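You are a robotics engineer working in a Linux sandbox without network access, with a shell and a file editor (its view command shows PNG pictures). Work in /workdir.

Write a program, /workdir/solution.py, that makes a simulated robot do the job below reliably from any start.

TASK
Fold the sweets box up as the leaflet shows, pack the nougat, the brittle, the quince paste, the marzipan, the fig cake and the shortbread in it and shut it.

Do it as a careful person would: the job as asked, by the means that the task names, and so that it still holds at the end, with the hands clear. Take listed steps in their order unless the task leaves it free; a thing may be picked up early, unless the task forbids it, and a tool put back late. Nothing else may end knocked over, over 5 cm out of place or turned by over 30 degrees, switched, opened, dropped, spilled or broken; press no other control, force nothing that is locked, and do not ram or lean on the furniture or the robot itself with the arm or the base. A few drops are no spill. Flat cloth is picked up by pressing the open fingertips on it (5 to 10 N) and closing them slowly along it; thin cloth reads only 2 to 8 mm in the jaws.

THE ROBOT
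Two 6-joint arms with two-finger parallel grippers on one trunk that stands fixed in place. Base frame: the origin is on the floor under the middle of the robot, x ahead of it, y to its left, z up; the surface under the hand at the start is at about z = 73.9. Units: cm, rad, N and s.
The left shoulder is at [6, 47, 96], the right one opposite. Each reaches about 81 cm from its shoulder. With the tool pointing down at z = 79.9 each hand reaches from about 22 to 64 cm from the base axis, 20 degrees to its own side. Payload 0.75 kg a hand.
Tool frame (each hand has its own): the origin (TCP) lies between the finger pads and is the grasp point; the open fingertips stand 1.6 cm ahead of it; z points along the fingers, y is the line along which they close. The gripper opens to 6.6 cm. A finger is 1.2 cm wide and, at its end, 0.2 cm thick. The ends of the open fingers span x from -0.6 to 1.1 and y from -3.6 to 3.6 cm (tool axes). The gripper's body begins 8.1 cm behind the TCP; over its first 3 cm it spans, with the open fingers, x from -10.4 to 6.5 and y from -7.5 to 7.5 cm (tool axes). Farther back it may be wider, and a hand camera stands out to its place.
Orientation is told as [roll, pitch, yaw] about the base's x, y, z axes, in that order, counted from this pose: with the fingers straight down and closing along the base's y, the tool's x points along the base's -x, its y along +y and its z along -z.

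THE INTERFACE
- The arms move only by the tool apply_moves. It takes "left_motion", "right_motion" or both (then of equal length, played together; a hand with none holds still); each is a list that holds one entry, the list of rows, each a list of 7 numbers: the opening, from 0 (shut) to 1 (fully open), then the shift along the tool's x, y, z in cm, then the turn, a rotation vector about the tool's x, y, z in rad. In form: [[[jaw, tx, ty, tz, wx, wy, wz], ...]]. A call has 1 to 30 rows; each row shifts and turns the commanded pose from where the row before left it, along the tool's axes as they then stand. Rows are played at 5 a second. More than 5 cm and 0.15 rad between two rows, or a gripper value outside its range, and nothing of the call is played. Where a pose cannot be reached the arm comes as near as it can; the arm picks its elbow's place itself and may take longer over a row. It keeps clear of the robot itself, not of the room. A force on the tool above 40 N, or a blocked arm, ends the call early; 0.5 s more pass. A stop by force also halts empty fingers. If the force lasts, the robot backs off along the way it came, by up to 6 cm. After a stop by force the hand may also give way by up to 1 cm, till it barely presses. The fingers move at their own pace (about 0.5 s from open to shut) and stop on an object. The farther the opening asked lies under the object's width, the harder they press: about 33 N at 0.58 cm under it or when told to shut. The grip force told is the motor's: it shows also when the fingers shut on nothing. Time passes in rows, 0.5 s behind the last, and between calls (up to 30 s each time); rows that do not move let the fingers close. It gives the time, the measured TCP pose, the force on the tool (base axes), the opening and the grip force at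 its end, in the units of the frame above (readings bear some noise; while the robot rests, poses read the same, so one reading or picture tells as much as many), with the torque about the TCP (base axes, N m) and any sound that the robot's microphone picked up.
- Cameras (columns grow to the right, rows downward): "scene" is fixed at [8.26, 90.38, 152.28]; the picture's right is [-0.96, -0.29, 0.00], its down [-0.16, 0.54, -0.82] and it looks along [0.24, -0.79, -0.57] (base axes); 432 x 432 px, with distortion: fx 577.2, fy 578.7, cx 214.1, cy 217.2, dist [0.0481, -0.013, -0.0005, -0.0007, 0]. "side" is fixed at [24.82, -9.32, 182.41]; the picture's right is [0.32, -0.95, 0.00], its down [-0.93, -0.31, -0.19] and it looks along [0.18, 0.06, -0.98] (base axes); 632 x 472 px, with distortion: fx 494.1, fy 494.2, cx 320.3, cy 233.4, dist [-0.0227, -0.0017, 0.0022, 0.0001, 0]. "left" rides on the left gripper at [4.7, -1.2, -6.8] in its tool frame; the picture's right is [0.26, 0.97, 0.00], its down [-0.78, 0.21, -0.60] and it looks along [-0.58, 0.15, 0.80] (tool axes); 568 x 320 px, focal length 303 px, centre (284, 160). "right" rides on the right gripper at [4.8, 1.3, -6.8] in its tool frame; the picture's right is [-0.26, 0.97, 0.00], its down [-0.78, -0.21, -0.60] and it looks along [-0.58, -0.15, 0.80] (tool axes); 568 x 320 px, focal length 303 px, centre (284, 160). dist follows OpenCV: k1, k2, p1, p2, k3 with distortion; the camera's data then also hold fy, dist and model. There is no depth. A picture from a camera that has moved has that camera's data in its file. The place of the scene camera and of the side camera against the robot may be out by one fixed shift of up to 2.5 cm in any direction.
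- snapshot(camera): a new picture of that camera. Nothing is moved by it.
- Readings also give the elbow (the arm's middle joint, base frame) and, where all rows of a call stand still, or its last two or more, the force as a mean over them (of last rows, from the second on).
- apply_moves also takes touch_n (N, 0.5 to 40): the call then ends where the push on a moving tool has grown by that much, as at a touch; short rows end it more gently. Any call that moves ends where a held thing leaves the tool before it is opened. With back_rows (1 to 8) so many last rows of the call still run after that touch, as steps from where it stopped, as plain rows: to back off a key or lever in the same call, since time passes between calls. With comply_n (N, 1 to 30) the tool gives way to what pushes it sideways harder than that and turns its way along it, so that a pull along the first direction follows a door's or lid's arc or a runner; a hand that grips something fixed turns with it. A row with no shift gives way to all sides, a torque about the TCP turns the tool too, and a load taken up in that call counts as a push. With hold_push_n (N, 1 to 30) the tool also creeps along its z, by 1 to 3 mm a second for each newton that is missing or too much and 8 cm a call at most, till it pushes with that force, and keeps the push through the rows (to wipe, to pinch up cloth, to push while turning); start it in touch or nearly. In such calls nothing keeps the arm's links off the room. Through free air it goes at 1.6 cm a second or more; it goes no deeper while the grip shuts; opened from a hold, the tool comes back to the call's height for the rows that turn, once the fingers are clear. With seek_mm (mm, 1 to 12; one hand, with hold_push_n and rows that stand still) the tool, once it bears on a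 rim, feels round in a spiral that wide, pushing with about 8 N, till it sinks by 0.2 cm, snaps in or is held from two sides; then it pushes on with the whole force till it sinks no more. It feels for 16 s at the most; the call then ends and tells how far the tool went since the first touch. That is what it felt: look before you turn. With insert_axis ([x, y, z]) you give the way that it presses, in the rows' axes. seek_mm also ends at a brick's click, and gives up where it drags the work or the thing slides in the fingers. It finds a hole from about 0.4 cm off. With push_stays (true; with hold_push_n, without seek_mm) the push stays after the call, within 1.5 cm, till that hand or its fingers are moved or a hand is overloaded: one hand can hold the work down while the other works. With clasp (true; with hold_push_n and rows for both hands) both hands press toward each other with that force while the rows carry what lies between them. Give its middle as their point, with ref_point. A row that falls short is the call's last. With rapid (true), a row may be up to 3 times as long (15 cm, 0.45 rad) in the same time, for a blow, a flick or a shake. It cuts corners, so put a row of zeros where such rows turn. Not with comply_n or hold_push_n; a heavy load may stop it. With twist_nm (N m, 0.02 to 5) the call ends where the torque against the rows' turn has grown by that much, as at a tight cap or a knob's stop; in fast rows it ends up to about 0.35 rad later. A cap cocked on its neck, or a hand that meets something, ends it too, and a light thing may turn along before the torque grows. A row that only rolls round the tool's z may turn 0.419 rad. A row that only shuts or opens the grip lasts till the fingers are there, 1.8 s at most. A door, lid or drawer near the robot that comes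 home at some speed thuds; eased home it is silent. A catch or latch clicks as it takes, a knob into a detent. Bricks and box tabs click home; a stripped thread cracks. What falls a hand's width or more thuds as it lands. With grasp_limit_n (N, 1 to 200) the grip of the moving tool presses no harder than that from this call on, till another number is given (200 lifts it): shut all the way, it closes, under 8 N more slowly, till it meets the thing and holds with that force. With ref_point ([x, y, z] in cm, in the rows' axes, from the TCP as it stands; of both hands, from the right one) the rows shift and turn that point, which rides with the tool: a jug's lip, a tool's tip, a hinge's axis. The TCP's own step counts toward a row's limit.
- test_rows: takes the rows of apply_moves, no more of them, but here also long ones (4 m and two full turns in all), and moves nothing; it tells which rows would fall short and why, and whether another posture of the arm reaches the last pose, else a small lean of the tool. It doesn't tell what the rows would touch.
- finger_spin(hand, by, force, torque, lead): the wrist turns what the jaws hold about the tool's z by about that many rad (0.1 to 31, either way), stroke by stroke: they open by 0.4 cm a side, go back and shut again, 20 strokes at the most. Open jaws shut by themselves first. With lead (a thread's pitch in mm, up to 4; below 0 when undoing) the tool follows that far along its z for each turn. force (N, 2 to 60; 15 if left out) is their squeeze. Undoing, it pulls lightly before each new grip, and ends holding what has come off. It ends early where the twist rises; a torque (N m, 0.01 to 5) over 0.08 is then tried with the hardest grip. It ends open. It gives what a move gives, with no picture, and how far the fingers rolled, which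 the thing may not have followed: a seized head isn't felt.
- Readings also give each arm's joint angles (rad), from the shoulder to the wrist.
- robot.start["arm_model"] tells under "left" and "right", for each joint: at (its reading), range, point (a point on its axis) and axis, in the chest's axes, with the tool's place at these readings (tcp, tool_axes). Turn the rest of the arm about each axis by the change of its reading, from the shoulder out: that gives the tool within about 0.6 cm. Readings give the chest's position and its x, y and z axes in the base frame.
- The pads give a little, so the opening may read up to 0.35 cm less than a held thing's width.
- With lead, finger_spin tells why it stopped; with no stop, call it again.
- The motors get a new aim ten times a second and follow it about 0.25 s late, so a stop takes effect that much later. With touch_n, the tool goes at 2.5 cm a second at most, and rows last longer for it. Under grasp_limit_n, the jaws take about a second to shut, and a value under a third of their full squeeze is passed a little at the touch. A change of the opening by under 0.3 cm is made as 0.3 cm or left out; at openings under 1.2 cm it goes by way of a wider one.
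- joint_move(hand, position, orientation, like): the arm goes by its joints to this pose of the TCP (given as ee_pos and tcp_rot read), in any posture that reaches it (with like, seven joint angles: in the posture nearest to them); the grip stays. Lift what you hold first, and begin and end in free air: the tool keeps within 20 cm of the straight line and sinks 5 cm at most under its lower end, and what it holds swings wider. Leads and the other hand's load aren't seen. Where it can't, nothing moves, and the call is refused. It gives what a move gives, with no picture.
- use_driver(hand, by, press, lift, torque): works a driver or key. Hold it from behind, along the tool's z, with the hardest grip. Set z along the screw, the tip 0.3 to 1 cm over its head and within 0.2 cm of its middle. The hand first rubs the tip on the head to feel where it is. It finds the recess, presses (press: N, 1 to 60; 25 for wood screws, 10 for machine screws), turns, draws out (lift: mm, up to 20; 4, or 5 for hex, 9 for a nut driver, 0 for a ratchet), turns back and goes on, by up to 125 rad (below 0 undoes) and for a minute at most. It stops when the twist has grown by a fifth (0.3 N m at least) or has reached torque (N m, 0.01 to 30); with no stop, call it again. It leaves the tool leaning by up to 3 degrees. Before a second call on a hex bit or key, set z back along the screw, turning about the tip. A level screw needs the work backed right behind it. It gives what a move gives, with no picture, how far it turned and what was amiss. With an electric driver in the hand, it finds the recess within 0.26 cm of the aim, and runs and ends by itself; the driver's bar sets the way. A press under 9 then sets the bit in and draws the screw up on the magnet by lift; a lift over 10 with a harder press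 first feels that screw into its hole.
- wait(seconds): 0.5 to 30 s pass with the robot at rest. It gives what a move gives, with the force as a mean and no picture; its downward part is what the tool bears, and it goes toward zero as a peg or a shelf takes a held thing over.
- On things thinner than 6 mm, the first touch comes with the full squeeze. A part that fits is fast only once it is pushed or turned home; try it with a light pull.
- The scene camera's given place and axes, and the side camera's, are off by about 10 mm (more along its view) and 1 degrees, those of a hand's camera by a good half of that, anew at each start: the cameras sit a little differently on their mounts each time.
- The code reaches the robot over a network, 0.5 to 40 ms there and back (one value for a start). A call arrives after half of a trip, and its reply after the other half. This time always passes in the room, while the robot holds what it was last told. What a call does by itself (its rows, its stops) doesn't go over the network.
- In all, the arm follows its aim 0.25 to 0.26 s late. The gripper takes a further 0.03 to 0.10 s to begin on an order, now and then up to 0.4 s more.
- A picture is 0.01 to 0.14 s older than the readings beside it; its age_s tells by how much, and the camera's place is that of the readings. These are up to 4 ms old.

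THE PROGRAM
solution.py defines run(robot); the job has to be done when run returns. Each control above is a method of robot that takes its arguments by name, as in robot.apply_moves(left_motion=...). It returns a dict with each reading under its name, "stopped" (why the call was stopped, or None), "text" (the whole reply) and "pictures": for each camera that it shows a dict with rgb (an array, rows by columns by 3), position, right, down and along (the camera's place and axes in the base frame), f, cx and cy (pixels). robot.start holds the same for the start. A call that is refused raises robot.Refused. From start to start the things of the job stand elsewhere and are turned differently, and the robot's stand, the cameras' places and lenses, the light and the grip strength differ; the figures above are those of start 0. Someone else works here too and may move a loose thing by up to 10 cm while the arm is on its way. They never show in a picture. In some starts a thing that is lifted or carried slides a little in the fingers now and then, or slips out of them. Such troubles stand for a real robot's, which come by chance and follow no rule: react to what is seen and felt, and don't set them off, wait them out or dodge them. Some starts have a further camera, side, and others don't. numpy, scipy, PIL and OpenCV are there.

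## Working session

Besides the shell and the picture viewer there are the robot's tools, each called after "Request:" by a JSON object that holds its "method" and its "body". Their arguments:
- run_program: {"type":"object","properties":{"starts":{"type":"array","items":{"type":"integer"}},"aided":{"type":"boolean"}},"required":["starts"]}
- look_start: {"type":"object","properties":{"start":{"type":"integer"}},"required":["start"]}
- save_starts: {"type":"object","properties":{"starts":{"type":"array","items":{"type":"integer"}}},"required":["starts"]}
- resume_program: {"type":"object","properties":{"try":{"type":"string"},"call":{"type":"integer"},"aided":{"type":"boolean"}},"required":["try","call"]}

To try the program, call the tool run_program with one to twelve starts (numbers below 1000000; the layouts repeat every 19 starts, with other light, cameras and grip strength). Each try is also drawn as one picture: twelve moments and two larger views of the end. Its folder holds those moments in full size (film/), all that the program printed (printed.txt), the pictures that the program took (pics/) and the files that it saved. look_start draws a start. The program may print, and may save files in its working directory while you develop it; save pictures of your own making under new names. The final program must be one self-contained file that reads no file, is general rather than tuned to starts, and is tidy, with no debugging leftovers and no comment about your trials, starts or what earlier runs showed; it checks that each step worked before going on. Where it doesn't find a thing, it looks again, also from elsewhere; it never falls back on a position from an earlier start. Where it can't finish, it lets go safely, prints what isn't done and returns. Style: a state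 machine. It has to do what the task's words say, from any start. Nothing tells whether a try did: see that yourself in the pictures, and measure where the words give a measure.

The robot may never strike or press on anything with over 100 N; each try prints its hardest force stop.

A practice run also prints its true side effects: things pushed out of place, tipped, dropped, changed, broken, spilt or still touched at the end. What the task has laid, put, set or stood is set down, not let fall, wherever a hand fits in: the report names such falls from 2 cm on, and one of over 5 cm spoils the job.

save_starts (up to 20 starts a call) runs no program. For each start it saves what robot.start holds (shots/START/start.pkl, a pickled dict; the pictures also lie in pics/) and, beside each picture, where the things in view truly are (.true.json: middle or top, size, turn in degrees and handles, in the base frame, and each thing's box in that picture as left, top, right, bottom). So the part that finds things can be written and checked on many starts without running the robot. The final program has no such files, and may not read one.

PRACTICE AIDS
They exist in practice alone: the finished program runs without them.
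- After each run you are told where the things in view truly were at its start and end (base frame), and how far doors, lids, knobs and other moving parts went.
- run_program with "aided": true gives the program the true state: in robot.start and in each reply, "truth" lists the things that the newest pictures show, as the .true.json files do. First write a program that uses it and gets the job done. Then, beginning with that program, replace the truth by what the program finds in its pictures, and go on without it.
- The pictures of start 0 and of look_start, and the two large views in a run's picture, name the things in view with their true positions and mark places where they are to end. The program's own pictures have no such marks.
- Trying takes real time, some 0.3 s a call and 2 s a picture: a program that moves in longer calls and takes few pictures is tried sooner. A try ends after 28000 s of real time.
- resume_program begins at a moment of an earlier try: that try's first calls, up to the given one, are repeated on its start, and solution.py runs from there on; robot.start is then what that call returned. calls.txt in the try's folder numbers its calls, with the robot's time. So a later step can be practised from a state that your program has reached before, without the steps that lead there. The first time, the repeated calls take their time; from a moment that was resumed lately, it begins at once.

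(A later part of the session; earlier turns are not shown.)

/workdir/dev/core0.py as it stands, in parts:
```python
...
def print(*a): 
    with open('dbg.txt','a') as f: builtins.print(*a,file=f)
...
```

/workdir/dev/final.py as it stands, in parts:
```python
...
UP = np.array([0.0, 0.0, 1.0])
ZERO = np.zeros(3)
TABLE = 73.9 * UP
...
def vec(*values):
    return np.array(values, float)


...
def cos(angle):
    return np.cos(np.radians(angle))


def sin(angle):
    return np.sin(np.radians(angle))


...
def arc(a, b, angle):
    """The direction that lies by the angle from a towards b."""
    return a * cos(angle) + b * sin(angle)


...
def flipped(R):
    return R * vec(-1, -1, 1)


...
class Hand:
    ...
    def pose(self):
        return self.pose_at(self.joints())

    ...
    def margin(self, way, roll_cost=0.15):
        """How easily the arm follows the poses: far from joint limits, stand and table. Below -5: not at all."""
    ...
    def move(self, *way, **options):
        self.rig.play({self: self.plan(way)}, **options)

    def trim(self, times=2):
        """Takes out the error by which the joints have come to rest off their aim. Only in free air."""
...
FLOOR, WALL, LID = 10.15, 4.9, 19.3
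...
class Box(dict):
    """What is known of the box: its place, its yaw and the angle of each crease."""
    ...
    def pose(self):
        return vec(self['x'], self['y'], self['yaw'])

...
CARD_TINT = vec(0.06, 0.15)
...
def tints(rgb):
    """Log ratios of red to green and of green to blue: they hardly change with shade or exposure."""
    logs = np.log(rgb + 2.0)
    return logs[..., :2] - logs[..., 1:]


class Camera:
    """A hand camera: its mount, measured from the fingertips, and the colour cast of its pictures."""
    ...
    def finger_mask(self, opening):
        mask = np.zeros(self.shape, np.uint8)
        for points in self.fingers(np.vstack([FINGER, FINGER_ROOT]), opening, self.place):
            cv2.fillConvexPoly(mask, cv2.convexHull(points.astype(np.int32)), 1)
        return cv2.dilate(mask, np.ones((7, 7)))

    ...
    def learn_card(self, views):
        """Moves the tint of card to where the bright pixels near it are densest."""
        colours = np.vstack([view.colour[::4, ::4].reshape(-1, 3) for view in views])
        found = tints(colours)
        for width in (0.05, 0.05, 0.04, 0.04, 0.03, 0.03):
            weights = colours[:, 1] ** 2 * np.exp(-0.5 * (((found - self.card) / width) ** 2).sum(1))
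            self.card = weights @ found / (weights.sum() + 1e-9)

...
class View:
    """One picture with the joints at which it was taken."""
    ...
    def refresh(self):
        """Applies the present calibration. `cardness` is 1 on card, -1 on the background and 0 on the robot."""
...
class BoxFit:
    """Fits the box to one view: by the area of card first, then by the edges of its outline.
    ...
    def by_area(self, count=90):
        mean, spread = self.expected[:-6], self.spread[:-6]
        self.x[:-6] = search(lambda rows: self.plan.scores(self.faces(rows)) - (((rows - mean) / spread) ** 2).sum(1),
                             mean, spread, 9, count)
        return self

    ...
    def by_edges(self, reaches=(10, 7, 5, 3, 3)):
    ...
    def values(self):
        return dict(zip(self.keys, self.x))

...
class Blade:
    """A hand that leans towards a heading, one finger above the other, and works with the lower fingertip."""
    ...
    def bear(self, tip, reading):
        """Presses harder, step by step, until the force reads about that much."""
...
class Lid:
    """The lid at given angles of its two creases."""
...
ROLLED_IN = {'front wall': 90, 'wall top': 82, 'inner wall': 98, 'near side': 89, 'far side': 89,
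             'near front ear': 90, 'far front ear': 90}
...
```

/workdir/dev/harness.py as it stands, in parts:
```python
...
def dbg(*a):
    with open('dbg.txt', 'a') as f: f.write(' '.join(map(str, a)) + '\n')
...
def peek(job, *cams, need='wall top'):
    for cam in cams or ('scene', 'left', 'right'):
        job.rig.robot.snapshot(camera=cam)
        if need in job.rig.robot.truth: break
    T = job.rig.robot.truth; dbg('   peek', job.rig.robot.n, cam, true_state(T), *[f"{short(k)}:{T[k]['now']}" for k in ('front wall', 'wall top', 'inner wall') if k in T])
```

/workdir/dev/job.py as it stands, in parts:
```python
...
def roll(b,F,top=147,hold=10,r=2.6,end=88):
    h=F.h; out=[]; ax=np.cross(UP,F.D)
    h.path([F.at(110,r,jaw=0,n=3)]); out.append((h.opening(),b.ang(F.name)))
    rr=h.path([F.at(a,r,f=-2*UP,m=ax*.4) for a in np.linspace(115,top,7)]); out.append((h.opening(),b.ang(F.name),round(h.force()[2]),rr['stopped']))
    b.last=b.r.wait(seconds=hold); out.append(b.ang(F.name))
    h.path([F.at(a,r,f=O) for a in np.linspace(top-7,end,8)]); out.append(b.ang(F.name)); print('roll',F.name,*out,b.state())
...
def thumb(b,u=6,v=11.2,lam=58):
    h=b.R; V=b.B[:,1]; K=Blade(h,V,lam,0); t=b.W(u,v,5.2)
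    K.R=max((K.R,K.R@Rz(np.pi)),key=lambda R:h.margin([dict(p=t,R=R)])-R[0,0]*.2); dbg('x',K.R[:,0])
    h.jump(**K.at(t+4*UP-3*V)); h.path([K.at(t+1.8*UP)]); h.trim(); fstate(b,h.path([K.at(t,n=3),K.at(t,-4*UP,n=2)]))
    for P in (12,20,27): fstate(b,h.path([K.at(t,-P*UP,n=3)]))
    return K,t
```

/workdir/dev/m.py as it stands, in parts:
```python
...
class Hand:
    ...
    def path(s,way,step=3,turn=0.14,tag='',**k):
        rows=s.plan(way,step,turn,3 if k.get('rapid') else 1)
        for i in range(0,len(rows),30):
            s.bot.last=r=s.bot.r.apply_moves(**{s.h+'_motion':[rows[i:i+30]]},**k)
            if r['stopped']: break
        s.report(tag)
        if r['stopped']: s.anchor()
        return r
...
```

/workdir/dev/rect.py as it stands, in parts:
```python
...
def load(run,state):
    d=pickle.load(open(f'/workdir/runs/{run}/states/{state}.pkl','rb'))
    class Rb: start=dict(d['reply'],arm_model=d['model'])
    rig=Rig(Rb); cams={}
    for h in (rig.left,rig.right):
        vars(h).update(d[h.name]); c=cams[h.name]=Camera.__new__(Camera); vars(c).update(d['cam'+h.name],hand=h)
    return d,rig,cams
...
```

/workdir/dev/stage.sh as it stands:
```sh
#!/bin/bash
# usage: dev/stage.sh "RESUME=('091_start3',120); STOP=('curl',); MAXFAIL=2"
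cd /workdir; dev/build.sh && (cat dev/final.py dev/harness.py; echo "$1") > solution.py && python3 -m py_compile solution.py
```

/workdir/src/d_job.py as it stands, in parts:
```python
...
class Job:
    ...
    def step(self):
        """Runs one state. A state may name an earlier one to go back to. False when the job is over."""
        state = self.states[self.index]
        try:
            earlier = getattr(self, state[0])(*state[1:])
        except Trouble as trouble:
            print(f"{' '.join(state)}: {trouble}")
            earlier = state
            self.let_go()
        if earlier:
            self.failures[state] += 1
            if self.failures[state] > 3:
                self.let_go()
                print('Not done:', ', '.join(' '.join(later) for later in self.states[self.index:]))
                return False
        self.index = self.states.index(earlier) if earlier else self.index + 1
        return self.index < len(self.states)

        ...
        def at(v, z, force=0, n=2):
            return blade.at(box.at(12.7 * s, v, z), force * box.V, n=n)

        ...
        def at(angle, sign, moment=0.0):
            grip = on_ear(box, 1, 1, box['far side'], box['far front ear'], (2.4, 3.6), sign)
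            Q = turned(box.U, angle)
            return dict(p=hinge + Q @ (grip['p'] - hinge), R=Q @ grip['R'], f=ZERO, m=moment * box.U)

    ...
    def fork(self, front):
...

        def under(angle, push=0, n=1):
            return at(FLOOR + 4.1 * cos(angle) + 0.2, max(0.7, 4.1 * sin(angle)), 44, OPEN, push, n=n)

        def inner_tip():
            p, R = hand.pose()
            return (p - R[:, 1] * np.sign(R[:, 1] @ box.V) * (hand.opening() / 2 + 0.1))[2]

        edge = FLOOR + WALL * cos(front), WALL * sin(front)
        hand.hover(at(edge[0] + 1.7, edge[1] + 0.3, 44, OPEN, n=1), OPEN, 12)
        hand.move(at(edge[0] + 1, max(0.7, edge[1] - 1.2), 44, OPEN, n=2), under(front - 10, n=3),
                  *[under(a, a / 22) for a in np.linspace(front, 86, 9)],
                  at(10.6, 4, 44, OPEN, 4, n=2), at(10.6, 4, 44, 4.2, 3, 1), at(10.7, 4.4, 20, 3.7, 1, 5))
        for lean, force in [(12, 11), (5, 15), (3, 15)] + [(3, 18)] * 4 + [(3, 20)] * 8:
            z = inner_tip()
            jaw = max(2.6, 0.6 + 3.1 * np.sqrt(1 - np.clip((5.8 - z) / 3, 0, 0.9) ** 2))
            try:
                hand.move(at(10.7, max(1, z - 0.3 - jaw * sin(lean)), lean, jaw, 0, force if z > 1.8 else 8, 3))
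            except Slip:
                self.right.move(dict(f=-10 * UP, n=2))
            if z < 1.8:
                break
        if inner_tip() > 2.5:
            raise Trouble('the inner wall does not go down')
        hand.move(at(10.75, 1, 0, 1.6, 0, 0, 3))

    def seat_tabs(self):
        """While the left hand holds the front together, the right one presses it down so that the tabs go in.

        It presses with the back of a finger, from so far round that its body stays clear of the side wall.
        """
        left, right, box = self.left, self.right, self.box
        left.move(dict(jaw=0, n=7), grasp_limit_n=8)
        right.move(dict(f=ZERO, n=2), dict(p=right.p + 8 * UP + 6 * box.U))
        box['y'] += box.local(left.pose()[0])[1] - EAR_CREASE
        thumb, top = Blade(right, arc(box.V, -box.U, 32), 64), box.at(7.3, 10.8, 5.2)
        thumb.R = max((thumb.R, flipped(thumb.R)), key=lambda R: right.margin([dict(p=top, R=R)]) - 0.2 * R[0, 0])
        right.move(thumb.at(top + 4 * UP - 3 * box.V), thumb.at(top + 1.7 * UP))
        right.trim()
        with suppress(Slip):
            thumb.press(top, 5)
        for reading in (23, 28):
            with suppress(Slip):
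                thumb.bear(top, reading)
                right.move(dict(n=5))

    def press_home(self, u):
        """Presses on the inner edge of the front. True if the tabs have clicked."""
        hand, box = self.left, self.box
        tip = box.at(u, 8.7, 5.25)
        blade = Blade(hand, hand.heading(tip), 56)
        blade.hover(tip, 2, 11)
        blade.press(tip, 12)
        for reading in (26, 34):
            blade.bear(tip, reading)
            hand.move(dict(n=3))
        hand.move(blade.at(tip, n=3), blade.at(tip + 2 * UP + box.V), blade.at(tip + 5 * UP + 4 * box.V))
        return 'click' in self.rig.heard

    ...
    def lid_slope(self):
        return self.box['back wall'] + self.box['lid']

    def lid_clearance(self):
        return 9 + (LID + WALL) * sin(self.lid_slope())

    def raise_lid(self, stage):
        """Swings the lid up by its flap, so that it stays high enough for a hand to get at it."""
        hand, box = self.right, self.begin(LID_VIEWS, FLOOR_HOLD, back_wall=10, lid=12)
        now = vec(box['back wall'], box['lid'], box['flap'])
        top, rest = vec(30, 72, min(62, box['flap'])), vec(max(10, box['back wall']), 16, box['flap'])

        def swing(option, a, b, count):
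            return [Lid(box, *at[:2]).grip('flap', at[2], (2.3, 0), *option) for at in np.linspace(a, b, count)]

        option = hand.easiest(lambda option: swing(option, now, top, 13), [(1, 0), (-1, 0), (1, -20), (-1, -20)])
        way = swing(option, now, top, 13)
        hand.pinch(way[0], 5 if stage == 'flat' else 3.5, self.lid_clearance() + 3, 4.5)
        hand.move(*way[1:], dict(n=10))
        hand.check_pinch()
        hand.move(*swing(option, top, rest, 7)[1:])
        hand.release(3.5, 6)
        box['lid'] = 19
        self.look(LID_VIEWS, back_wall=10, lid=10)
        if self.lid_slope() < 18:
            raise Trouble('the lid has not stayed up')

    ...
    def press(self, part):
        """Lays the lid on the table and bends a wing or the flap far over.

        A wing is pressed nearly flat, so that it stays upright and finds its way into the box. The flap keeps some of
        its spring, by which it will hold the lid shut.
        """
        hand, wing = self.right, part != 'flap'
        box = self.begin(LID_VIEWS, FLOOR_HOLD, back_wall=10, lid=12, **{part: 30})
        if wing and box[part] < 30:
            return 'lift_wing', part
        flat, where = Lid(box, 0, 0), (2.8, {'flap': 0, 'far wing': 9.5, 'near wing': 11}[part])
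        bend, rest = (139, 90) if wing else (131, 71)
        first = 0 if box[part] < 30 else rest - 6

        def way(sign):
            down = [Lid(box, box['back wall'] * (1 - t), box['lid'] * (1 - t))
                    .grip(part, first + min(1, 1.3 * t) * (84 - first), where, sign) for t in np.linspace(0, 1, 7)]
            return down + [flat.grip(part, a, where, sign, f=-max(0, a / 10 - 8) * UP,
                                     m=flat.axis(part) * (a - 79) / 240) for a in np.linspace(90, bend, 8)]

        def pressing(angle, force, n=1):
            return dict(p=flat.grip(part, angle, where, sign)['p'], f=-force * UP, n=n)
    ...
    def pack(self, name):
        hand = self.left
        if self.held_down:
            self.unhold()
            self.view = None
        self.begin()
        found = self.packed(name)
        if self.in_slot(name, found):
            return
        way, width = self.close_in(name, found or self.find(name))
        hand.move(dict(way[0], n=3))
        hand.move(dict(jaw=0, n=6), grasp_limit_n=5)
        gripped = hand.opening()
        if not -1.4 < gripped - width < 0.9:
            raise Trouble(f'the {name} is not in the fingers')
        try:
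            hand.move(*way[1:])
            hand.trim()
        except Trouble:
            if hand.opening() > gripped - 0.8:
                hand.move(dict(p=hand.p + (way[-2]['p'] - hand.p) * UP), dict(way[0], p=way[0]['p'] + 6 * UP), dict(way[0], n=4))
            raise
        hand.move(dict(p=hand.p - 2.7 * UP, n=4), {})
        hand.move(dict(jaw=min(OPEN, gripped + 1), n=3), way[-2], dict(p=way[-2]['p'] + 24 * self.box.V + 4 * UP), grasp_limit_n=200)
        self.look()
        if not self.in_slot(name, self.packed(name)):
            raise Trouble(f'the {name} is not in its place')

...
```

```bash
cd /workdir; cat > dev/offl.py <<'E'
import sys,json,glob; sys.path.insert(0,'/workdir/dev')
from final import *
from PIL import Image
np.set_printoptions(precision=2,suppress=True,linewidth=200,legacy='1.25')
class H:
    def pose_at(s,j): return j
def camera(name='right'):
    c=Camera.__new__(Camera); c.hand=H(); sg=1 if name=='right' else -1
    c.place=vec(4.8,1.3*sg,-6.8); c.axes=np.array([[-.26*sg,.97,0],[-.78,-.21*sg,-.6],[-.58,-.15*sg,.8]]); u,_,v=np.linalg.svd(c.axes); c.axes=u@v
    c.focus,c.centre,c.shape=303.4,vec(283.5,159.5),(320,568); return c
def view(f,c):
    j=json.load(open(f[:-4]+'.json')); rgb=np.array(Image.open(f).convert('RGB')); A=np.array([j['right'],j['down'],j['along']]); R=A.T@c.axes; c.focus=j['f']
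    if not hasattr(c,'grey'):
        on=cv2.erode(c.finger_mask(6.6),np.ones((41,41)))>0; c.grey=np.median(tints(rgb[on]),axis=0); c.card=c.grey+CARD_TINT
    return View(c,rgb,(vec(*j['position'])-TABLE-R@c.place,R),6.6)
if __name__=='__main__':
    c=camera(); vs=[view(f'/workdir/runs/111_start1003/pics/{n}_right.png',c) for n in (507,520,531,544,561,568)]; c.learn_card(vs)
    for v,w in zip(vs,((0,0),(0,0),(60,0),(60,60),(60,60),(60,60))):
        v.refresh(); b=Box(x=32.5,y=-14.5,yaw=15,**ROLLED_IN,**{'near back ear':91,'far back ear':91,'back wall':24,'lid':0,'far wing':w[0],'near wing':w[1]})
        f=BoxFit(v,b,{'x':2,'y':2,'yaw':3,'back wall':8,'lid':30,'flap':20},(0.3,0.02)).by_area(400).by_edges()
        print(v.eye,round(f.quality,2),{k:round(x,1) for k,x in f.values().items()})
E
python3 dev/offl.py; grep -n "fit\|===" runs/100_start16/dbg.txt | sed -n '/bring., .lid/,$p' | cut -c1-200 | head -30
```

```text
[ 30.25 -52.2   34.39] 0.89 {'x': 35.2, 'y': -13.7, 'yaw': 10.8, 'back wall': 20.5, 'lid': -0.6, 'flap': 0.7}
[ 29.78 -54.34  37.67] 0.7 {'x': 35.1, 'y': -13.3, 'yaw': 11.1, 'back wall': 20.4, 'lid': 21.8, 'flap': 0.1}
[ 29.79 -54.1   37.63] 0.91 {'x': 34.9, 'y': -13.8, 'yaw': 11.7, 'back wall': 22.7, 'lid': -5.6, 'flap': 0.3}
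[ 31.49 -50.85  30.62] 0.84 {'x': 35.3, 'y': -13.8, 'yaw': 11.5, 'back wall': 24.0, 'lid': -15.6, 'flap': -3.5}
[ 32.04 -50.56  30.46] 0.87 {'x': 35.0, 'y': -13.6, 'yaw': 10.8, 'back wall': 22.4, 'lid': -18.3, 'flap': -0.3}
[ 31.43 -50.47  30.66] 0.83 {'x': 35.2, 'y': -13.8, 'yaw': 11.3, 'back wall': 22.4, 'lid': -18.7, 'flap': -2.8}
349:=== ('bring', 'lid') call 342 sim 533 real 1390 at 18:38:08 pics 42
351:   fit 344 q0.91 n215 d0.2 x=34.0 y=-13.4 y=-3.7 | TRUE [33.8, -13.6] -2.0 t0 fw=90 wt=81 iw=98 l=-2 nfe=90 ffe=90
363:   fit 356 q0.83 n202 d0.2 x=32.8 y=-14.4 y=13.6 | TRUE [32.7, -14.4] 14.0 t0 fw=90 wt=81 iw=98 l=-2 nfe=90 ffe=90
364:=== ('raise_lid', 'flat') call 356 sim 554 real 1439 at 18:38:57 pics 44
371:   fit 363 q0.80 n205 d1.0 x=32.8 y=-14.1 y=14.0 bw=24.3 l=-2.2 | TRUE [32.7, -14.4] 14.0 t0 fw=90 wt=81 iw=98 ns=89 nfe=90 fs=89 ffe=90 fbe=91
382:   fit 374 q0.86 n215 d0.9 x=32.7 y=-14.3 y=14.1 bw=19.8 l=20.3 | TRUE [32.7, -14.4] 14.0 t0 fw=90 wt=81 iw=98 ns=89 nfe=90 fs=89 ffe=90 fbe=91
383:=== ('lift_wing', 'far wing') call 374 sim 583 real 1501 at 18:39:59 pics 46
393:   fit 384 q0.90 n238 d4.5 x=32.5 y=-14.2 y=14.1 bw=25.2 l=-7.7 fw=57.3 | TRUE [32.4, -14.4] 14.0 t0 fw=90 wt=81 iw=98 ns=89 nfe=90 fs=89 ffe=90 fbe=91
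394:=== ('lift_wing', 'near wing') call 384 sim 607 real 1555 at 18:40:53 pics 47
406:   fit 396 q0.83 n202 d1.2 x=32.7 y=-14.2 y=14.0 bw=26.1 l=-16.3 nw=61.9 | TRUE [32.5, -14.5] 14.0 t0 fw=90 wt=81 iw=98 ns=89 nfe=90 fs=89 ffe=90 fbe=91
407:=== ('press', 'flap') call 396 sim 629 real 1613 at 18:41:51 pics 48
420:   fit 409 q0.91 n242 d4.3 x=32.4 y=-14.3 y=13.4 bw=7.7 l=-7.9 f=88.8 | TRUE [32.4, -14.4] 14.0 t0 fw=90 wt=81 iw=98 ns=89 nfe=90 fs=89 ffe=90 fbe=91
421:=== ('press', 'far wing') call 409 sim 656 real 1710 at 18:43:28 pics 49
435:   fit 423 q0.85 n244 d1.3 x=32.7 y=-14.2 y=13.4 bw=5.4 l=-6.0 fw=92.7 | TRUE [32.6, -14.4] 14.0 t0 fw=90 wt=81 iw=98 ns=89 nfe=90 fs=89 ffe=90 fbe=91
436:=== ('press', 'near wing') call 423 sim 684 real 1768 at 18:44:26 pics 50
449:   fit 436 q0.84 n256 d1.7 x=32.5 y=-14.5 y=13.3 bw=4.5 l=-6.3 nw=87.6 | TRUE [32.4, -14.5] 13.0 t0 fw=90 wt=81 iw=98 ns=89 nfe=90 fs=89 ffe=90 fbe=91
450:=== ('raise_lid', 'folded') call 436 sim 708 real 1828 at 18:45:27 pics 51
463:   fit 449 q0.88 n297 d2.1 x=32.6 y=-14.4 y=13.8 bw=8.3 l=-11.1 | TRUE [32.5, -14.5] 14.0 t0 fw=90 wt=81 iw=98 ns=89 nfe=90 fs=89 ffe=90 fbe=91
469:=== ('raise_lid', 'folded') call 453 sim 738 real 1890 at 18:46:28 pics 52
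471:   fit 455 q0.92 n309 d2.1 x=32.6 y=-14.5 y=13.5 bw=9.0 l=-10.7 | TRUE [32.5, -14.6] 14.0 t0 bw=7 l=-7 f=91 ns=89 nbe=92 nw=93 fbe=91 fw=93
478:   fit 462 q0.90 n275 d1.7 x=32.6 y=-14.5 y=13.5 bw=9.4 l=-11.5 | TRUE [32.5, -14.5] 14.0 t0 fw=90 wt=81 iw=98 ns=89 nfe=90 fs=89 ffe=90 fbe=91
490:   fit 474 q0.90 n299 d2.2 x=32.6 y=-14.2 y=14.1 bw=8.4 l=-7.0 | TRUE [32.5, -14.5] 14.0 t0 fw=90 wt=81 iw=98 ns=89 nfe=90 fs=89 ffe=90 fbe=91
496:=== ('raise_lid', 'folded') call 478 sim 778 real 1984 at 18:48:02 pics 55
498:   fit 480 q0.91 n318 d1.1 x=32.6 y=-14.4 y=13.9 bw=13.4 l=-14.3 | TRUE [32.6, -14.5] 14.0 t0 bw=9 l=-7 f=90 ns=89 nbe=92 nw=93 fbe=91 fw=93
505:   fit 487 q0.86 n276 d1.1 x=32.6 y=-14.3 y=14.1 bw=13.1 l=-13.8 | TRUE [32.6, -14.5] 14.0 t0 fw=90 wt=81 iw=98 ns=89 nfe=90 fs=89 ffe=90 fbe=91
517:   fit 499 q0.89 n302 d2.0 x=32.7 y=-14.2 y=14.1 bw=12.1 l=-7.0 | TRUE [32.6, -14.4] 14.0 t0 fw=90 wt=81 iw=98 ns=89 nfe=90 fs=89 ffe=90 fbe=91
523:=== ('raise_lid', 'folded') call 503 sim 815 real 2077 at 18:49:35 pics 58
525:   fit 505 q0.94 n319 d2.0 x=32.7 y=-14.3 y=13.9 bw=13.9 l=-9.3 | TRUE [32.6, -14.5] 14.0 t0 bw=12 l=-6 f=90 ns=89 nbe=92 nw=93 fbe=91 fw=93
531:   fit 511 q0.86 n277 d1.7 x=32.7 y=-14.4 y=14.1 bw=14.5 l=-10.4 | TRUE [32.6, -14.5] 14.0 t0 fw=90 wt=81 iw=98 ns=89 nfe=90 fs=89 ffe=90 fbe=91
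542:   fit 522 q0.89 n297 d2.2 x=32.8 y=-14.3 y=14.5 bw=11.7 l=-6.1 | TRUE [32.7, -14.5] 15.0 t0 fw=90 wt=81 iw=98 ns=89 nfe=90 fs=89 ffe=90 fbe=91
```

```bash
cd /workdir; sed -n 364,422p runs/100_start16/dbg.txt | cut -c1-170; sed -n 1,268p src/a_motion.py | sed -n 150,268p; sed -n 283,322p src/a_motion.py
```

```text
=== ('raise_lid', 'flat') call 356 sim 554 real 1439 at 18:38:57 pics 44
357 557s jump.swing l[-0.4  1.8 11.7] F[-3  8 -1] j0.0 
358 558s hover.hover l[-0.4  1.7  2.9]e[-0.4 -0.2 -0. ] F[ 0 -2  2] j0.0 
359 559s hover.trim l[0.1 2.  2.7]e[ 0.   0.1 -0.2] F[-3  7  1] j0.0 
360 559s hover.trim l[0.2 1.9 2.7]e[ 0.2  0.1 -0.2] F[ 0  2 -2] j0.0 
361 561s hold_down.press l[0.1 1.9 0.4]e[ 0.1  0.1 -0. ] F[ 0  0 12] j0.0 
362 563s jump.swing r[ -9.3 -33.5  26.7] F[ 4 -1  1] j6.57 
   fit 363 q0.80 n205 d1.0 x=32.8 y=-14.1 y=14.0 bw=24.3 l=-2.2 | TRUE [32.7, -14.4] 14.0 t0 fw=90 wt=81 iw=98 ns=89 nfe=90 fs=89 ffe=90 fbe=91
364 564s hover.rise r[ -9.5 -33.8  26.7]e[-0.   0.1  0.5] F[4 0 1] j4.98 
365 566s jump.swing r[  0.  -38.8  21.2] F[-4  4  0] j4.98 
366 567s pinch.hover r[  0.2 -38.8  12.2]e[0.2 0.  0.2] F[-3  3  2] j4.98 
367 568s hover.trim r[ -0.  -38.8  12.1]e[-0.   0.   0.1] F[-1  1  2] j4.98 
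368 570s raise_lid.pinch r[  0.1 -34.7  10.2]e[ 0.1 -0.1 -0.1] F[ 4 -2  0] j0.17 
369 575s _run_code.raise_lid r[  0.1 -10.   23.9]e[ 0.1 -0.   0.2] F[-4 -4  1] j0.17 
370 578s _run_code.raise_lid r[  0.  -31.8  15.3]e[0.  0.  0.1] F[-4  2  1] j0.17 
371 580s raise_lid.release r[ -0.2 -36.7  18.8]e[-0.1 -0.1 -0. ] F[-4  2  0] j3.46 
372 581s picture.rise r[ -0.1 -36.8  27.3]e[-0.1 -0.2 -0.2] F[ 0 -1 -3] j6.57 
373 583s jump.swing r[-10.5 -35.3  30. ] F[3 0 2] j6.57 
   fit 374 q0.86 n215 d0.9 x=32.7 y=-14.3 y=14.1 bw=19.8 l=20.3 | TRUE [32.7, -14.4] 14.0 t0 fw=90 wt=81 iw=98 ns=89 nfe=90 fs=89 ffe=90 fbe=91
=== ('lift_wing', 'far wing') call 374 sim 583 real 1501 at 18:39:59 pics 46
375 584s hover.rise r[-10.5 -35.1  30. ]e[-0.1 -0.1  0.4] F[4 0 2] j4.98 
376 588s jump.swing r[ 11.4 -30.1  24.5] F[-4  0  0] j4.98 
377 589s pinch.hover r[ 11.5 -30.1  14.7]e[ 0.  -0.1  0.1] F[2 0 2] j4.98 
378 592s lift_wing.pinch r[ 11.3 -25.9  11. ]e[ 0.2 -0.  -0.1] F[2 0 1] j0.17 
379 598s _run_code.lift_wing r[  9.2 -25.8  11.2]e[ 0.5 -0.6 -0.8] F[ 9  1 -9] j0.33 
380 601s _run_code.lift_wing r[ 10.2 -25.5  12. ]e[ 0.1 -0.4 -0.1] F[-3 -2  1] j0.23 
381 603s lift_wing.release r[ 10.3 -29.5  15.9]e[-0.  -0.1 -0.4] F[-1  0 -2] j3.04 
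382 604s picture.rise r[ 10.3 -29.5  27.1]e[-0.  -0.1 -0.3] F[ 0  0 -3] j6.6 
383 607s jump.swing r[-10.5 -35.1  29.9] F[5 0 2] j6.6 
   fit 384 q0.90 n238 d4.5 x=32.5 y=-14.2 y=14.1 bw=25.2 l=-7.7 fw=57.3 | TRUE [32.4, -14.4] 14.0 t0 fw=90 wt=81 iw=98 ns=89 nfe=90 fs=89 ffe=90 fbe=91
=== ('lift_wing', 'near wing') call 384 sim 607 real 1555 at 18:40:53 pics 47
385 608s hover.rise r[-10.4 -35.4  29.9]e[-0.1 -0.1  0.3] F[3 0 2] j5.02 
386 610s jump.swing r[-12.1 -33.8  16.3] F[ 1 -1  2] j5.02 
387 611s pinch.hover r[-12.2 -33.7   8.2]e[ 0.1 -0.2 -0. ] F[-3  2  2] j5.02 
388 612s hover.trim r[-12.1 -33.7   8.1]e[ 0.1 -0.1 -0.1] F[ 2 -1  1] j5.02 
389 613s hover.trim r[-12.2 -33.6   8.2]e[ 0. -0.  0.] F[ 2 -2 -4] j5.02 
390 615s lift_wing.pinch r[-11.1 -28.5   6.6]e[ 0.1 -0.1 -0. ] F[ 2 -5  2] j0.17 
391 621s _run_code.lift_wing r[ -9.2 -27.9   7.4]e[-0.3  0.1 -0.3] F[-4  2 -4] j0.26 
392 624s _run_code.lift_wing r[-10.1 -28.1   7.8]e[ 0.1 -0.  -0. ] F[ 2  0 -4] j0.2 
393 626s lift_wing.release r[-10.7 -33.3  10.7]e[-0. -0.  0.] F[-1  0 -3] j3.0 
394 627s picture.rise r[-10.9 -33.2  20.7]e[-0.2  0.1 -0.1] F[-1  0 -3] j6.6 
395 629s jump.swing r[ -8.3 -32.   22.8] F[4 0 1] j6.6 
   fit 396 q0.83 n202 d1.2 x=32.7 y=-14.2 y=14.0 bw=26.1 l=-16.3 nw=61.9 | TRUE [32.5, -14.5] 14.0 t0 fw=90 wt=81 iw=98 ns=89 nfe=90 fs=89 ffe=90 fbe=91
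=== ('press', 'flap') call 396 sim 629 real 1613 at 18:41:51 pics 48
397 630s hover.rise r[ -8.5 -32.   22.8]e[-0.2 -0.1  0.1] F[5 0 2] j5.48 
398 632s jump.swing r[ -0.3 -40.2  16.1] F[-4  4  2] j5.48 
399 634s pinch.hover r[ -0.2 -40.3   6.6]e[-0.2 -0.  -0.1] F[-5  2  3] j5.48 
400 634s hover.trim r[ -0.  -40.3   6.7]e[-0.  -0.1 -0.1] F[-2  2 -2] j5.48 
401 637s press.pinch r[  0.1 -36.4   6.1]e[ 0.1 -0.   0. ] F[ 3 -3  0] j0.17 
402 642s _run_code.press r[ -0.1 -32.5   2. ]e[-0.1 -0.3 -0. ] F[ 2 -4 10] j0.2 
403 644s _run_code.press r[ -0.2 -31.8   0.9]e[-0.2 -0.1 -0. ] F[ 1 -8 27] j0.73 
404 649s _run_code.press 
405 651s _run_code.press r[ -0.2 -34.3   3.1]e[-0.2 -0.1  0.1] F[-3 -1  0] j0.17 
406 653s press.release r[ -0.2 -33.8   9. ]e[-0.3  0.1  0.1] F[-1 -1 -2] j2.48 
407 654s picture.rise r[ -0.2 -33.8  15. ]e[-0.3  0.1 -0. ] F[ 0  1 -3] j6.57 
408 656s jump.swing r[ -8.2 -31.7  23. ] F[4 1 0] j6.57 
   fit 409 q0.91 n242 d4.3 x=32.4 y=-14.3 y=13.4 bw=7.7 l=-7.9 f=88.8 | TRUE [32.4, -14.4] 14.0 t0 fw=90 wt=81 iw=98 ns=89 nfe=90 fs=89 ffe=90 fbe=91
=== ('press', 'far wing') call 409 sim 656 real 1710 at 18:43:28 pics 49
410 657s hover.rise r[ -7.7 -31.8  22.9]e[-0.3  0.2  0.3] F[4 0 1] j5.48 
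        _, Q, J = self.forward(q)
        x, y = J[3:, 3], J[3:, 4]
        frame, sense = np.column_stack([x, y, np.cross(x, y)]), np.sign(x @ J[3:, 5])
        q[3:] = Rotation.from_matrix(frame.T @ R @ Q.T @ frame).as_euler('XYX') * [1, 1, sense]
        if abs(q[3]) > 2.2:
            q[3:] = q[3] - np.pi * np.sign(q[3]), -q[4], q[5] - np.pi * np.sign(q[5])
        if abs(q[4]) < 0.1:
            q[3:] = 0, q[4] * np.cos(q[3]), (q[5] + q[3] * sense + np.pi) % (2 * np.pi) - np.pi
        return q


class Hand:
    """Moves the point between the fingertips through waypoints.

    A waypoint is a dict; what it leaves out stays as it is. p, R: place and orientation; f, m: the force and moment
    to exert, got by aiming the soft joints beyond the pose; jaw: the opening; ramp: change the opening gradually;
    n: the least number of rows.
    """

    def __init__(self, rig, name):
        self.rig, self.name = rig, name
        self.arm = Arm(rig.robot.start['arm_model'][name], rig.reply['chest position'])
        self.offsets, self.bias = np.zeros(6), np.zeros(6)
        self.jaw = min(OPEN, self.opening())
        self.anchor()

    def reading(self, what):
        return np.array(self.rig.reply[f'{self.name}_{what}'])

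    def opening(self):
        return float(self.reading('opening'))

    def force(self):
        return self.reading('force')

    def joints(self):
        R = Rotation.from_euler('xyz', self.reading('tcp_rot')).as_matrix() @ TOOL_DOWN
        return self.arm.inverse(self.reading('ee_pos') - TABLE, R, self.reading('joint angles')[JOINTS])[0]

    def pose_at(self, q):
        p, R, _ = self.arm.forward(q + self.offsets)
        return p + R @ TIP, R

    def pose(self):
        return self.pose_at(self.joints())

    def heading(self, p):
        """The level direction from the shoulder to a point."""
        return unit((p - self.arm.shoulder) * vec(1, 1, 0))

    def anchor(self):
        """Takes the measured pose as the commanded one, as the robot does after a stop."""
        self.q = self.sent = self.joints()
        self.slack, self.f, self.m = np.zeros(6), ZERO, ZERO
        self.p, self.R = self.pose_at(self.q)

    def solve(self, p, R, q, calm=5):
        q, error = self.arm.inverse(p - R @ TIP, R, q + self.offsets, calm)
        return q - self.offsets, error

    def posture(self, p, R):
        q = self.arm.guess(p - R @ TIP, R)
        return self.solve(p, R, q - self.offsets, 5 * (abs(q[4]) < 0.1))

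    def margin(self, way, roll_cost=0.15):
        """How easily the arm follows the poses: far from joint limits, stand and table. Below -5: not at all."""
        p, R = way[0]['p'], way[0]['R']
        (q, error), least, rolled = self.posture(p, R), 0.5, 0
        for point in way:
            turn = rotvec(R.T @ point['R'])
            for t in np.linspace(0, 1, int(norm(turn) / 0.25) + 2)[1:]:
                if error > 0.1:
                    return -10 - error
                roll, at, Q = q[3], p + t * (point['p'] - p), R @ spin(t * turn)
                q, error = self.solve(at, Q, q)
                body = at + BODY @ Q.T
                room = min(np.maximum(body[:, 0] - STAND_EDGE, body[:, 2] - STAND_TOP).min(), body[:, 2].min())
                least = min(least, (q - self.arm.low).min(), (self.arm.high - q).min(), 0.2 * room)
                rolled += abs(q[3] - roll)
            p, R = point['p'], point['R']
        return least - roll_cost * rolled if error < 0.1 else -10 - error

    def easiest(self, way_for, options):
        """The option whose way has the best margin."""
        margins = [self.margin(way_for(option)) for option in options]
        if max(margins) < -5:
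            raise Trouble(f'the {self.name} hand cannot reach')
        return options[int(np.argmax(margins))]

    def rows_to(self, q):
        (a, Ra, _), (b, Rb, _), self.sent = self.arm.forward(self.sent), self.arm.forward(q), q
        shift, turn = Ra.T @ (b - a), rotvec(Ra.T @ Rb)
        n = int(max(1, np.ceil(norm(shift) / 4.9), np.ceil(norm(turn) / 0.149)))
        jaw = np.clip(self.jaw / OPEN, 0, 1)
        return [np.r_[jaw, spin(-turn * i / n) @ shift / n, turn / n].tolist() for i in range(n)]

    def plan(self, way):
        rows, before = [], dict(vars(self))
        for point in way:
            p, R, f = point.get('p', self.p), point.get('R', self.R), point.get('f', self.f)
            m, jaw = point.get('m', ZERO if 'f' in point else self.m), point.get('jaw', self.jaw)
            turn, first_jaw = rotvec(self.R.T @ R), self.jaw
            n = int(max(point.get('n', 1), np.ceil(norm(p - self.p) / 3 - 1e-6), np.ceil(norm(turn) / 0.14 - 1e-6)))
            for t in np.arange(1, n + 1) / n:
                Q = self.R @ spin(turn * t)
                q, error = self.solve(self.p + t * (p - self.p), Q, self.q)
                if error > 0.1 + 1.2 * (abs(q[4]) < 0.2):
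                    q, error = self.solve(self.p + t * (p - self.p), Q, q, 0)
                if error > 0.1 + 1.2 * (abs(q[4]) < 0.2):
                    vars(self).update(before)
                    raise Refusal(f'the {self.name} hand cannot reach {p.round(1)}')
                self.slack, self.q = np.clip(self.slack + 4 * (q - self.q), -BACKLASH, BACKLASH), q
                self.jaw = first_jaw + t * (jaw - first_jaw) if point.get('ramp') else jaw
                force = self.f + t * (f - self.f)
                moment = self.m + t * (m - self.m) + np.cross(Q @ TIP, force) / 100
                give = self.arm.forward(q)[2].T @ np.r_[force / 100, moment] / STIFFNESS
                rows += self.rows_to(q + self.slack + self.bias + give)
            self.p, self.R, self.f, self.m = p, R, f, m
        return rows
            self.slack = np.where(np.abs(error) > 0.001, np.sign(error) * BACKLASH, self.slack)
            self.bias = np.clip(self.bias + 0.8 * error, -0.04, 0.04)
            self.move({})

    def jump(self, point, detour=True):
        """Goes to a waypoint in free air by the joints; if the robot finds no way, by a detour through a higher posture."""
        q, error = self.posture(point['p'], point['R'])
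        if error > 0.1:
            raise Trouble(f"the {self.name} hand cannot reach {point['p'].round(1)}")
        try:
            self.swing(q)
        except Refusal:
            if not detour:
                raise
            self.swing((self.q + q) / 2 - vec(0, 0.2, 0, 0, 0, 0))
            self.swing(q)
        self.p, self.R = point['p'], point['R']

    def swing(self, q):
        slack = np.clip(4 * (q - self.q), -BACKLASH, BACKLASH)
        sent = q + self.bias + slack
        p, R, _ = self.arm.forward(sent)
        self.rig.call('joint_move', hand=self.name, position=(p + TABLE).tolist(), like=np.insert(sent, 2, 0).tolist(),
                      orientation=Rotation.from_matrix(R @ TOOL_DOWN).as_euler('xyz').tolist())
        self.q, self.sent, self.slack, self.f, self.m = q, sent, slack, ZERO, ZERO
        self.p, self.R = self.pose_at(q)

    def rise(self, height, jaw=None):
        """Goes straight up or, at the end of its reach, up and towards the shoulder."""
        jaw, missing = self.jaw if jaw is None else jaw, max(0, height - self.p[2])
        if missing < 1 and abs(jaw - self.jaw) < 0.1:
            return None
        for inwards in (0, 0.3, 0.7):
            with suppress(Refusal):
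                p = self.p + missing * (UP - inwards * self.heading(self.p))
                return self.move(dict(p=p, f=ZERO, jaw=jaw), grasp_limit_n=200)
        raise Trouble(f'the {self.name} hand cannot rise')

    def hover(self, point, jaw, clear):
        """Comes to rest exactly at a waypoint, by way of a clear height unless it is close by."""
```

```bash
cd /workdir; grep -h "_run_code.pack" runs/106_start16/dbg.txt runs/108_start16/dbg.txt | awk '{print $(NF-1), $NF}' | tr '\n' ';'; echo; sed -n 296,412p src/d_job.py
```

```text
-0.03 0.09];0.03 0.06];measured one;-0.07 0.11];-0.14 0.08];0.02 0.02];0. ];0.07 -0.09];-0.05 0.08];-0.01 -0.05];0.04 -0.04];-0.01 -0.05];0.1 -0.12];-0.01 0.13];-0.09 -0.06];0.07 -0.05];0.08 -0.05];-0.04 0.08];0.12 0.05];0.08 0.03];0. ];-0.01 0.02];0.03 -0.02];0.08 -0.02];0.04 -0.02];0.05 -0.07];-0.11 0.04];j6.6 g0.1;j4.32 g4.3;j4.32 g4.3;j4.32 g4.0;j5.31 g0.0;j6.2 g0.1;j3.89 g6.5;j3.89 g5.9;j3.89 g5.9;j4.88 g0.0;
        if self.look(**{name: 15, ear: 10})[name] < 72:
            raise Trouble('the side wall has not stayed up')
        return None

    def turn_ear(self, side, end):
        """Turns an ear in. The back ears, on which the back wall could jam, go farther and longer."""
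        s, name, hand = SIDES[side], f'{side} {end} ear', self.right
        way_end, where, top, rows, rest = EAR_TURNS[end]
        box = self.begin(hold=blank_hold(7 * s if end == 'back' else 2 - 3 * s), **{name: 40})
        upright = box[f'{side} side']

        def way(sign):
            return [on_ear(box, s, way_end, upright + (88 - upright) * min(1, 3 * t), box[name] + t * (top - box[name]),
                           where, sign) for t in np.linspace(0, 1, 9)]

        sign = hand.easiest(way, (1, -1))
        hand.pinch(way(sign)[0], 3.5, 11, 4)
        hand.move(*way(sign)[1:], dict(n=rows))
        hand.check_pinch()
        hand.move(*[on_ear(box, s, way_end, 84, a, where, sign) for a in np.linspace(top - 10, rest, 4)])
        hand.release(2.5, 7)
        box[name] = rest
        if self.look(**{name: 25})[name] < 45:
            raise Trouble('the ear has not stayed turned in')
        box[name] = rest

    # --- the front wall

    def tip(self):
        """Tips the tray onto its back wall by a front ear. That crease then keeps the lid off the table."""
        self.unhold()
        hand, box = self.right, self.begin()
        hinge = box.at(0, -FLOOR, CARD / 2)

        def at(angle, sign, moment=0.0):
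            grip = on_ear(box, 1, 1, box['far side'], box['far front ear'], (2.4, 3.6), sign)
            Q = turned(box.U, angle)
            return dict(p=hinge + Q @ (grip['p'] - hinge), R=Q @ grip['R'], f=ZERO, m=moment * box.U)

        def way(sign):
            return [at(a, sign, 0.2 * min(1, a / 30)) for a in np.linspace(0, 86, 13)]

        sign = hand.easiest(way, (1, -1))
        hand.pinch(at(0, sign), 3, 11)
        hand.move(*way(sign)[1:], dict(n=15), *[at(a, sign) for a in np.linspace(79, 0, 12)])
        hand.release(2.5, 7)
        box.update({'back wall': 22, 'lid': 8})
        self.look(LID_VIEWS, back_wall=12, lid=8)
        if box['back wall'] + box['lid'] < 20:
            raise Trouble('the lid has not stayed up')

    def hold_floor(self):
        """The right hand holds the floor down, leaving room for the left one at the front."""
        hand, box = self.right, self.box
        R = leaning(box.V, 28, box.U)
        point = dict(p=box.at(-2, -2.5, 0.55), R=R if R[:, 0] @ box.V > 0 else flipped(R))
        hand.hover(dict(point, p=point['p'] + 4 * UP), 0, 18)
        hand.move(dict(point, n=2), dict(f=-7 * UP, n=2))
        hand.move(dict(f=-np.clip(25 - hand.force()[2], 7, 18) * UP, n=2))

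    def curl(self):
        """The right hand lifts the tray, the left one gets under the inner wall and raises the front."""
        left, right = self.left, self.right
        if self.begin(FRONT_VIEWS, front_wall=15, inner_wall=8)['front wall'] > 22:
            return
        sign = self.take_side('near', STATIONS['curling'])
        box = self.box
        blade = Blade(left, -box.V, 48, OPEN)
        blade.hover(box.at(-3, 23.5, 0), 3)
        right.move(dict(on_side(box, -1, 88, sign, 6), n=4))
        left.move(blade.at(box.at(-3, 22, 1.6)), blade.at(box.at(-3, 18, 1.6), n=3))
        right.move(dict(on_side(box, -1, 88, sign, 1), n=4))
        right.release(4, 7)
        self.hold_floor()
        way = []
        for angle in (15, 25, 35, 45, 55, 65, 73, 73, 73):
            p, normal = under_inner_wall(box, -3, angle, 12, 3)
            way.append(blade.at(p, (2 + angle / 60) * normal))
        left.move(*way, blade.at(box.at(-3, 16, 7), n=3), blade.at(box.at(-3, 21, 7), n=2), blade.at(box.at(-3, 27, 13)),
                  blade.at(box.at(-6, 45, 16)))
        right.move(dict(f=ZERO, n=2))
        box['front wall'] = 33
        if self.look(FRONT_VIEWS, front_wall=15, inner_wall=6)['front wall'] < 22:
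            raise Trouble('the front wall has not stayed up')

    def crease(self):
        """Takes the inner wall, rolls it over to break its crease, and by it brings the box to the left hand."""
        hand, goal = self.right, STATIONS['front']
        box = self.begin(FRONT_VIEWS, front_wall=15, inner_wall=35)
        if box['inner wall'] > 55:
            return None
        if box['front wall'] < 15:
            return 'curl',
        front = box['front wall']

        def way(option):
            sign, slope = option
            p, R = on_inner_wall(box, front, front + box['inner wall'], sign)['p'], on_inner_wall(box, front, slope, sign)['R']
            return [dict(p=p - 4.5 * R[:, 2], R=R), dict(p=p, R=R),
                    *[on_inner_wall(box, front, a, sign, m=0.25 * box.U, f=-3 * UP) for a in np.linspace(slope + 6, 146, 10)],
                    *[on_inner_wall(box, a, 146, sign, m=0.35 * box.U, f=-9 * UP) for a in np.linspace(front, 14, 3)]]

        slope = next((slope for slope in (62, 66, 70) if max(hand.margin(way((s, slope))[:2]) for s in (1, -1)) > 0.03), 74)
        option = hand.easiest(way, [(1, slope), (-1, slope)])
        sign = option[0]
        hand.pinch(way(option)[1], 4.5, 8, 4.5)
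        hand.move(*way(option)[2:], dict(n=20))
        hand.check_pinch()
        hand.move(*[on_inner_wall(box, 14 + 16 * t, 141 - 41 * t, sign, f=ZERO) for t in np.linspace(0, 1, 6)],
                  *[on_inner_wall(between(box, goal, t), 30, 100, sign) for t in np.arange(1, 9) / 8])
        hand.trim(1)
        hand.release(3, 8)
        self.box = box.placed(*goal)
        self.box.update({'front wall': 23, 'wall top': 1, 'inner wall': 74})
        if self.look(FRONT_VIEWS, front_wall=10, inner_wall=20)['inner wall'] < 55:
            raise Trouble('the inner wall has not stayed bent')
        return None
```

```bash
cd /workdir; grep -h "_run_code.pack" runs/106_start16/dbg.txt | grep -o "j[0-9.]* g[0-9.]*" | tr '\n' ';'; python3 - <<'E'
p='src/d_job.py'; s=open(p).read()
def rep(a,b):
    global s
    assert s.count(a)==1,(s.count(a),a); s=s.replace(a,b)
rep("if self.failures[state] > 3:","if self.failures[state] > (7 if state == ('roll_in',) else 3):")
rep("""            try:
                hand.move(at(10.7, max(1, z - 0.3 - jaw * sin(lean)), lean, jaw, 0, force if z > 1.8 else 8, 3))
            except Slip:
                self.right.move(dict(f=-10 * UP, n=2))
""","""            roll(at(10.7, max(1, z - 0.3 - jaw * sin(lean)), lean, jaw, 0, force if z > 1.8 else 8, 3))
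""")
rep("""        hand.move(at(10.75, 1, 0, 1.6, 0, 0, 3))
""","""        any(roll(at(10.75, 1, 0, 1.6, 0, 0, 3)) for _ in range(3))
""")
rep("""        edge = FLOOR + WALL * cos(front), WALL * sin(front)
""","""        def roll(point):
            \"\"\"False if the wall has snapped on between the fingers, which stops the move.\"\"\"
            with suppress(Slip):
                hand.move(point)
                return True
            self.right.move(dict(f=-10 * UP, n=2))
            return False

        edge = FLOOR + WALL * cos(front), WALL * sin(front)
""")
a=s.index("        thumb, top = Blade(right, arc(box.V, -box.U, 32), 64)"); b=s.index("    def press_home(")
s=s[:a]+'''        thumb, top = Blade(right, arc(box.V, -box.U, 32), 64), box.at(7.3, 10.9, 5.2)
        thumb.R = max((thumb.R, flipped(thumb.R)), key=lambda R: right.margin([dict(p=top, R=R)]) - 0.2 * R[0, 0])
        right.move(thumb.at(top + 4 * UP - 3 * box.V))
        for tip in (top, top - 0.3 * box.V):
            right.move(dict(f=ZERO, n=2), thumb.at(tip + 1.7 * UP, n=2))
            right.trim()
            with suppress(Slip):
                thumb.press(tip, 5)
            for reading in (23, 29):
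                with suppress(Slip):
                    thumb.bear(tip, reading)
                    right.move(dict(n=5))

'''+s[b:]
rep("""        left.move(dict(jaw=0, n=7), grasp_limit_n=8)
""","""        with suppress(Slip):
            left.move(dict(jaw=0, n=7), grasp_limit_n=8)
""")
rep("""    def lid_clearance(self):""","""    def flap_grip(self):
        \"\"\"The angle at which to take the flap: its own, but so steep that the hand's body clears the table.\"\"\"
        return max(self.box['flap'], 28 - self.lid_slope())

    def lid_clearance(self):""")
rep("now = vec(box['back wall'], box['lid'], box['flap'])","now = vec(box['back wall'], box['lid'], self.flap_grip())")
rep("""        flat, where = Lid(box, 0, 0), (2.8, {'flap': 0, 'far wing': 9.5, 'near wing': 11}[part])
        bend, rest = (139, 90) if wing else (131, 71)
        first = 0 if box[part] < 30 else rest - 6
""","""        flat, where = Lid(box, 0, 0), {'flap': (2.3, 0), 'far wing': (2.8, 9.5), 'near wing': (2.8, 11)}[part]
        first, bend, rest = (84, 139, 90) if wing else (self.flap_grip(), 131, 71)
""")
rep("grasp_limit_n=5)","grasp_limit_n=4.5)")
open(p,'w').write(s)
E
cat > dev/exp.py <<'E'
MAXFAIL=7
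def wrap(cls,name,before=False):
    f=getattr(cls,name)
    def g(s,*a,**k):
        job=JOB[0]; on=job.states[job.index][0] in('roll_in','click')
        if on and before: peek(job)
        r=f(s,*a,**k)
        if on and not before:
            peek(job); R=job.right.pose()[1]; dbg('   after',name,'right lean',np.degrees(np.arccos(-R[2,2])).round(1))
        return r
    setattr(cls,name,g)
JOB=[]
wrap(Blade,'bear'); wrap(Blade,'press',True); wrap(Job,'fork')
def EXP(job,spy):
    JOB[:]=[job]; return True
E
dev/stage.sh "$(cat dev/exp.py)"; cd dev; timeout 200 python3 dry.py 16 3 2>&1 | tail -5
```

```text
j6.01 g0.0;j3.66 g4.8;j0.46 g0.2;j6.01 g0.1;j3.66 g5.4;j3.63 g4.6;j3.63 g4.3;j4.65 g0.0;j5.21 g0.2;j2.87 g5.3;j2.87 g4.7;j2.87 g5.0;j3.86 g0.0;j6.57 g0.0;j3.56 g4.1;j3.56 g2.6;j3.56 g3.2;j4.55 g0.1;j5.78 g0.0;j3.43 g5.4;j3.43 g4.8;j3.43 g5.2;j4.46 g0.0;j6.6 g0.2;j4.39 g3.0;j6.6 g0.0;j4.42 g2.9;   16 nougat leans [27, 36]
   16 brittle leans [24, 42]
16 [ 38. -20.  26.] sim 832 calls 508 pics 65
3 [ 37. -13.   0.] sim 835 calls 512 pics 66
```

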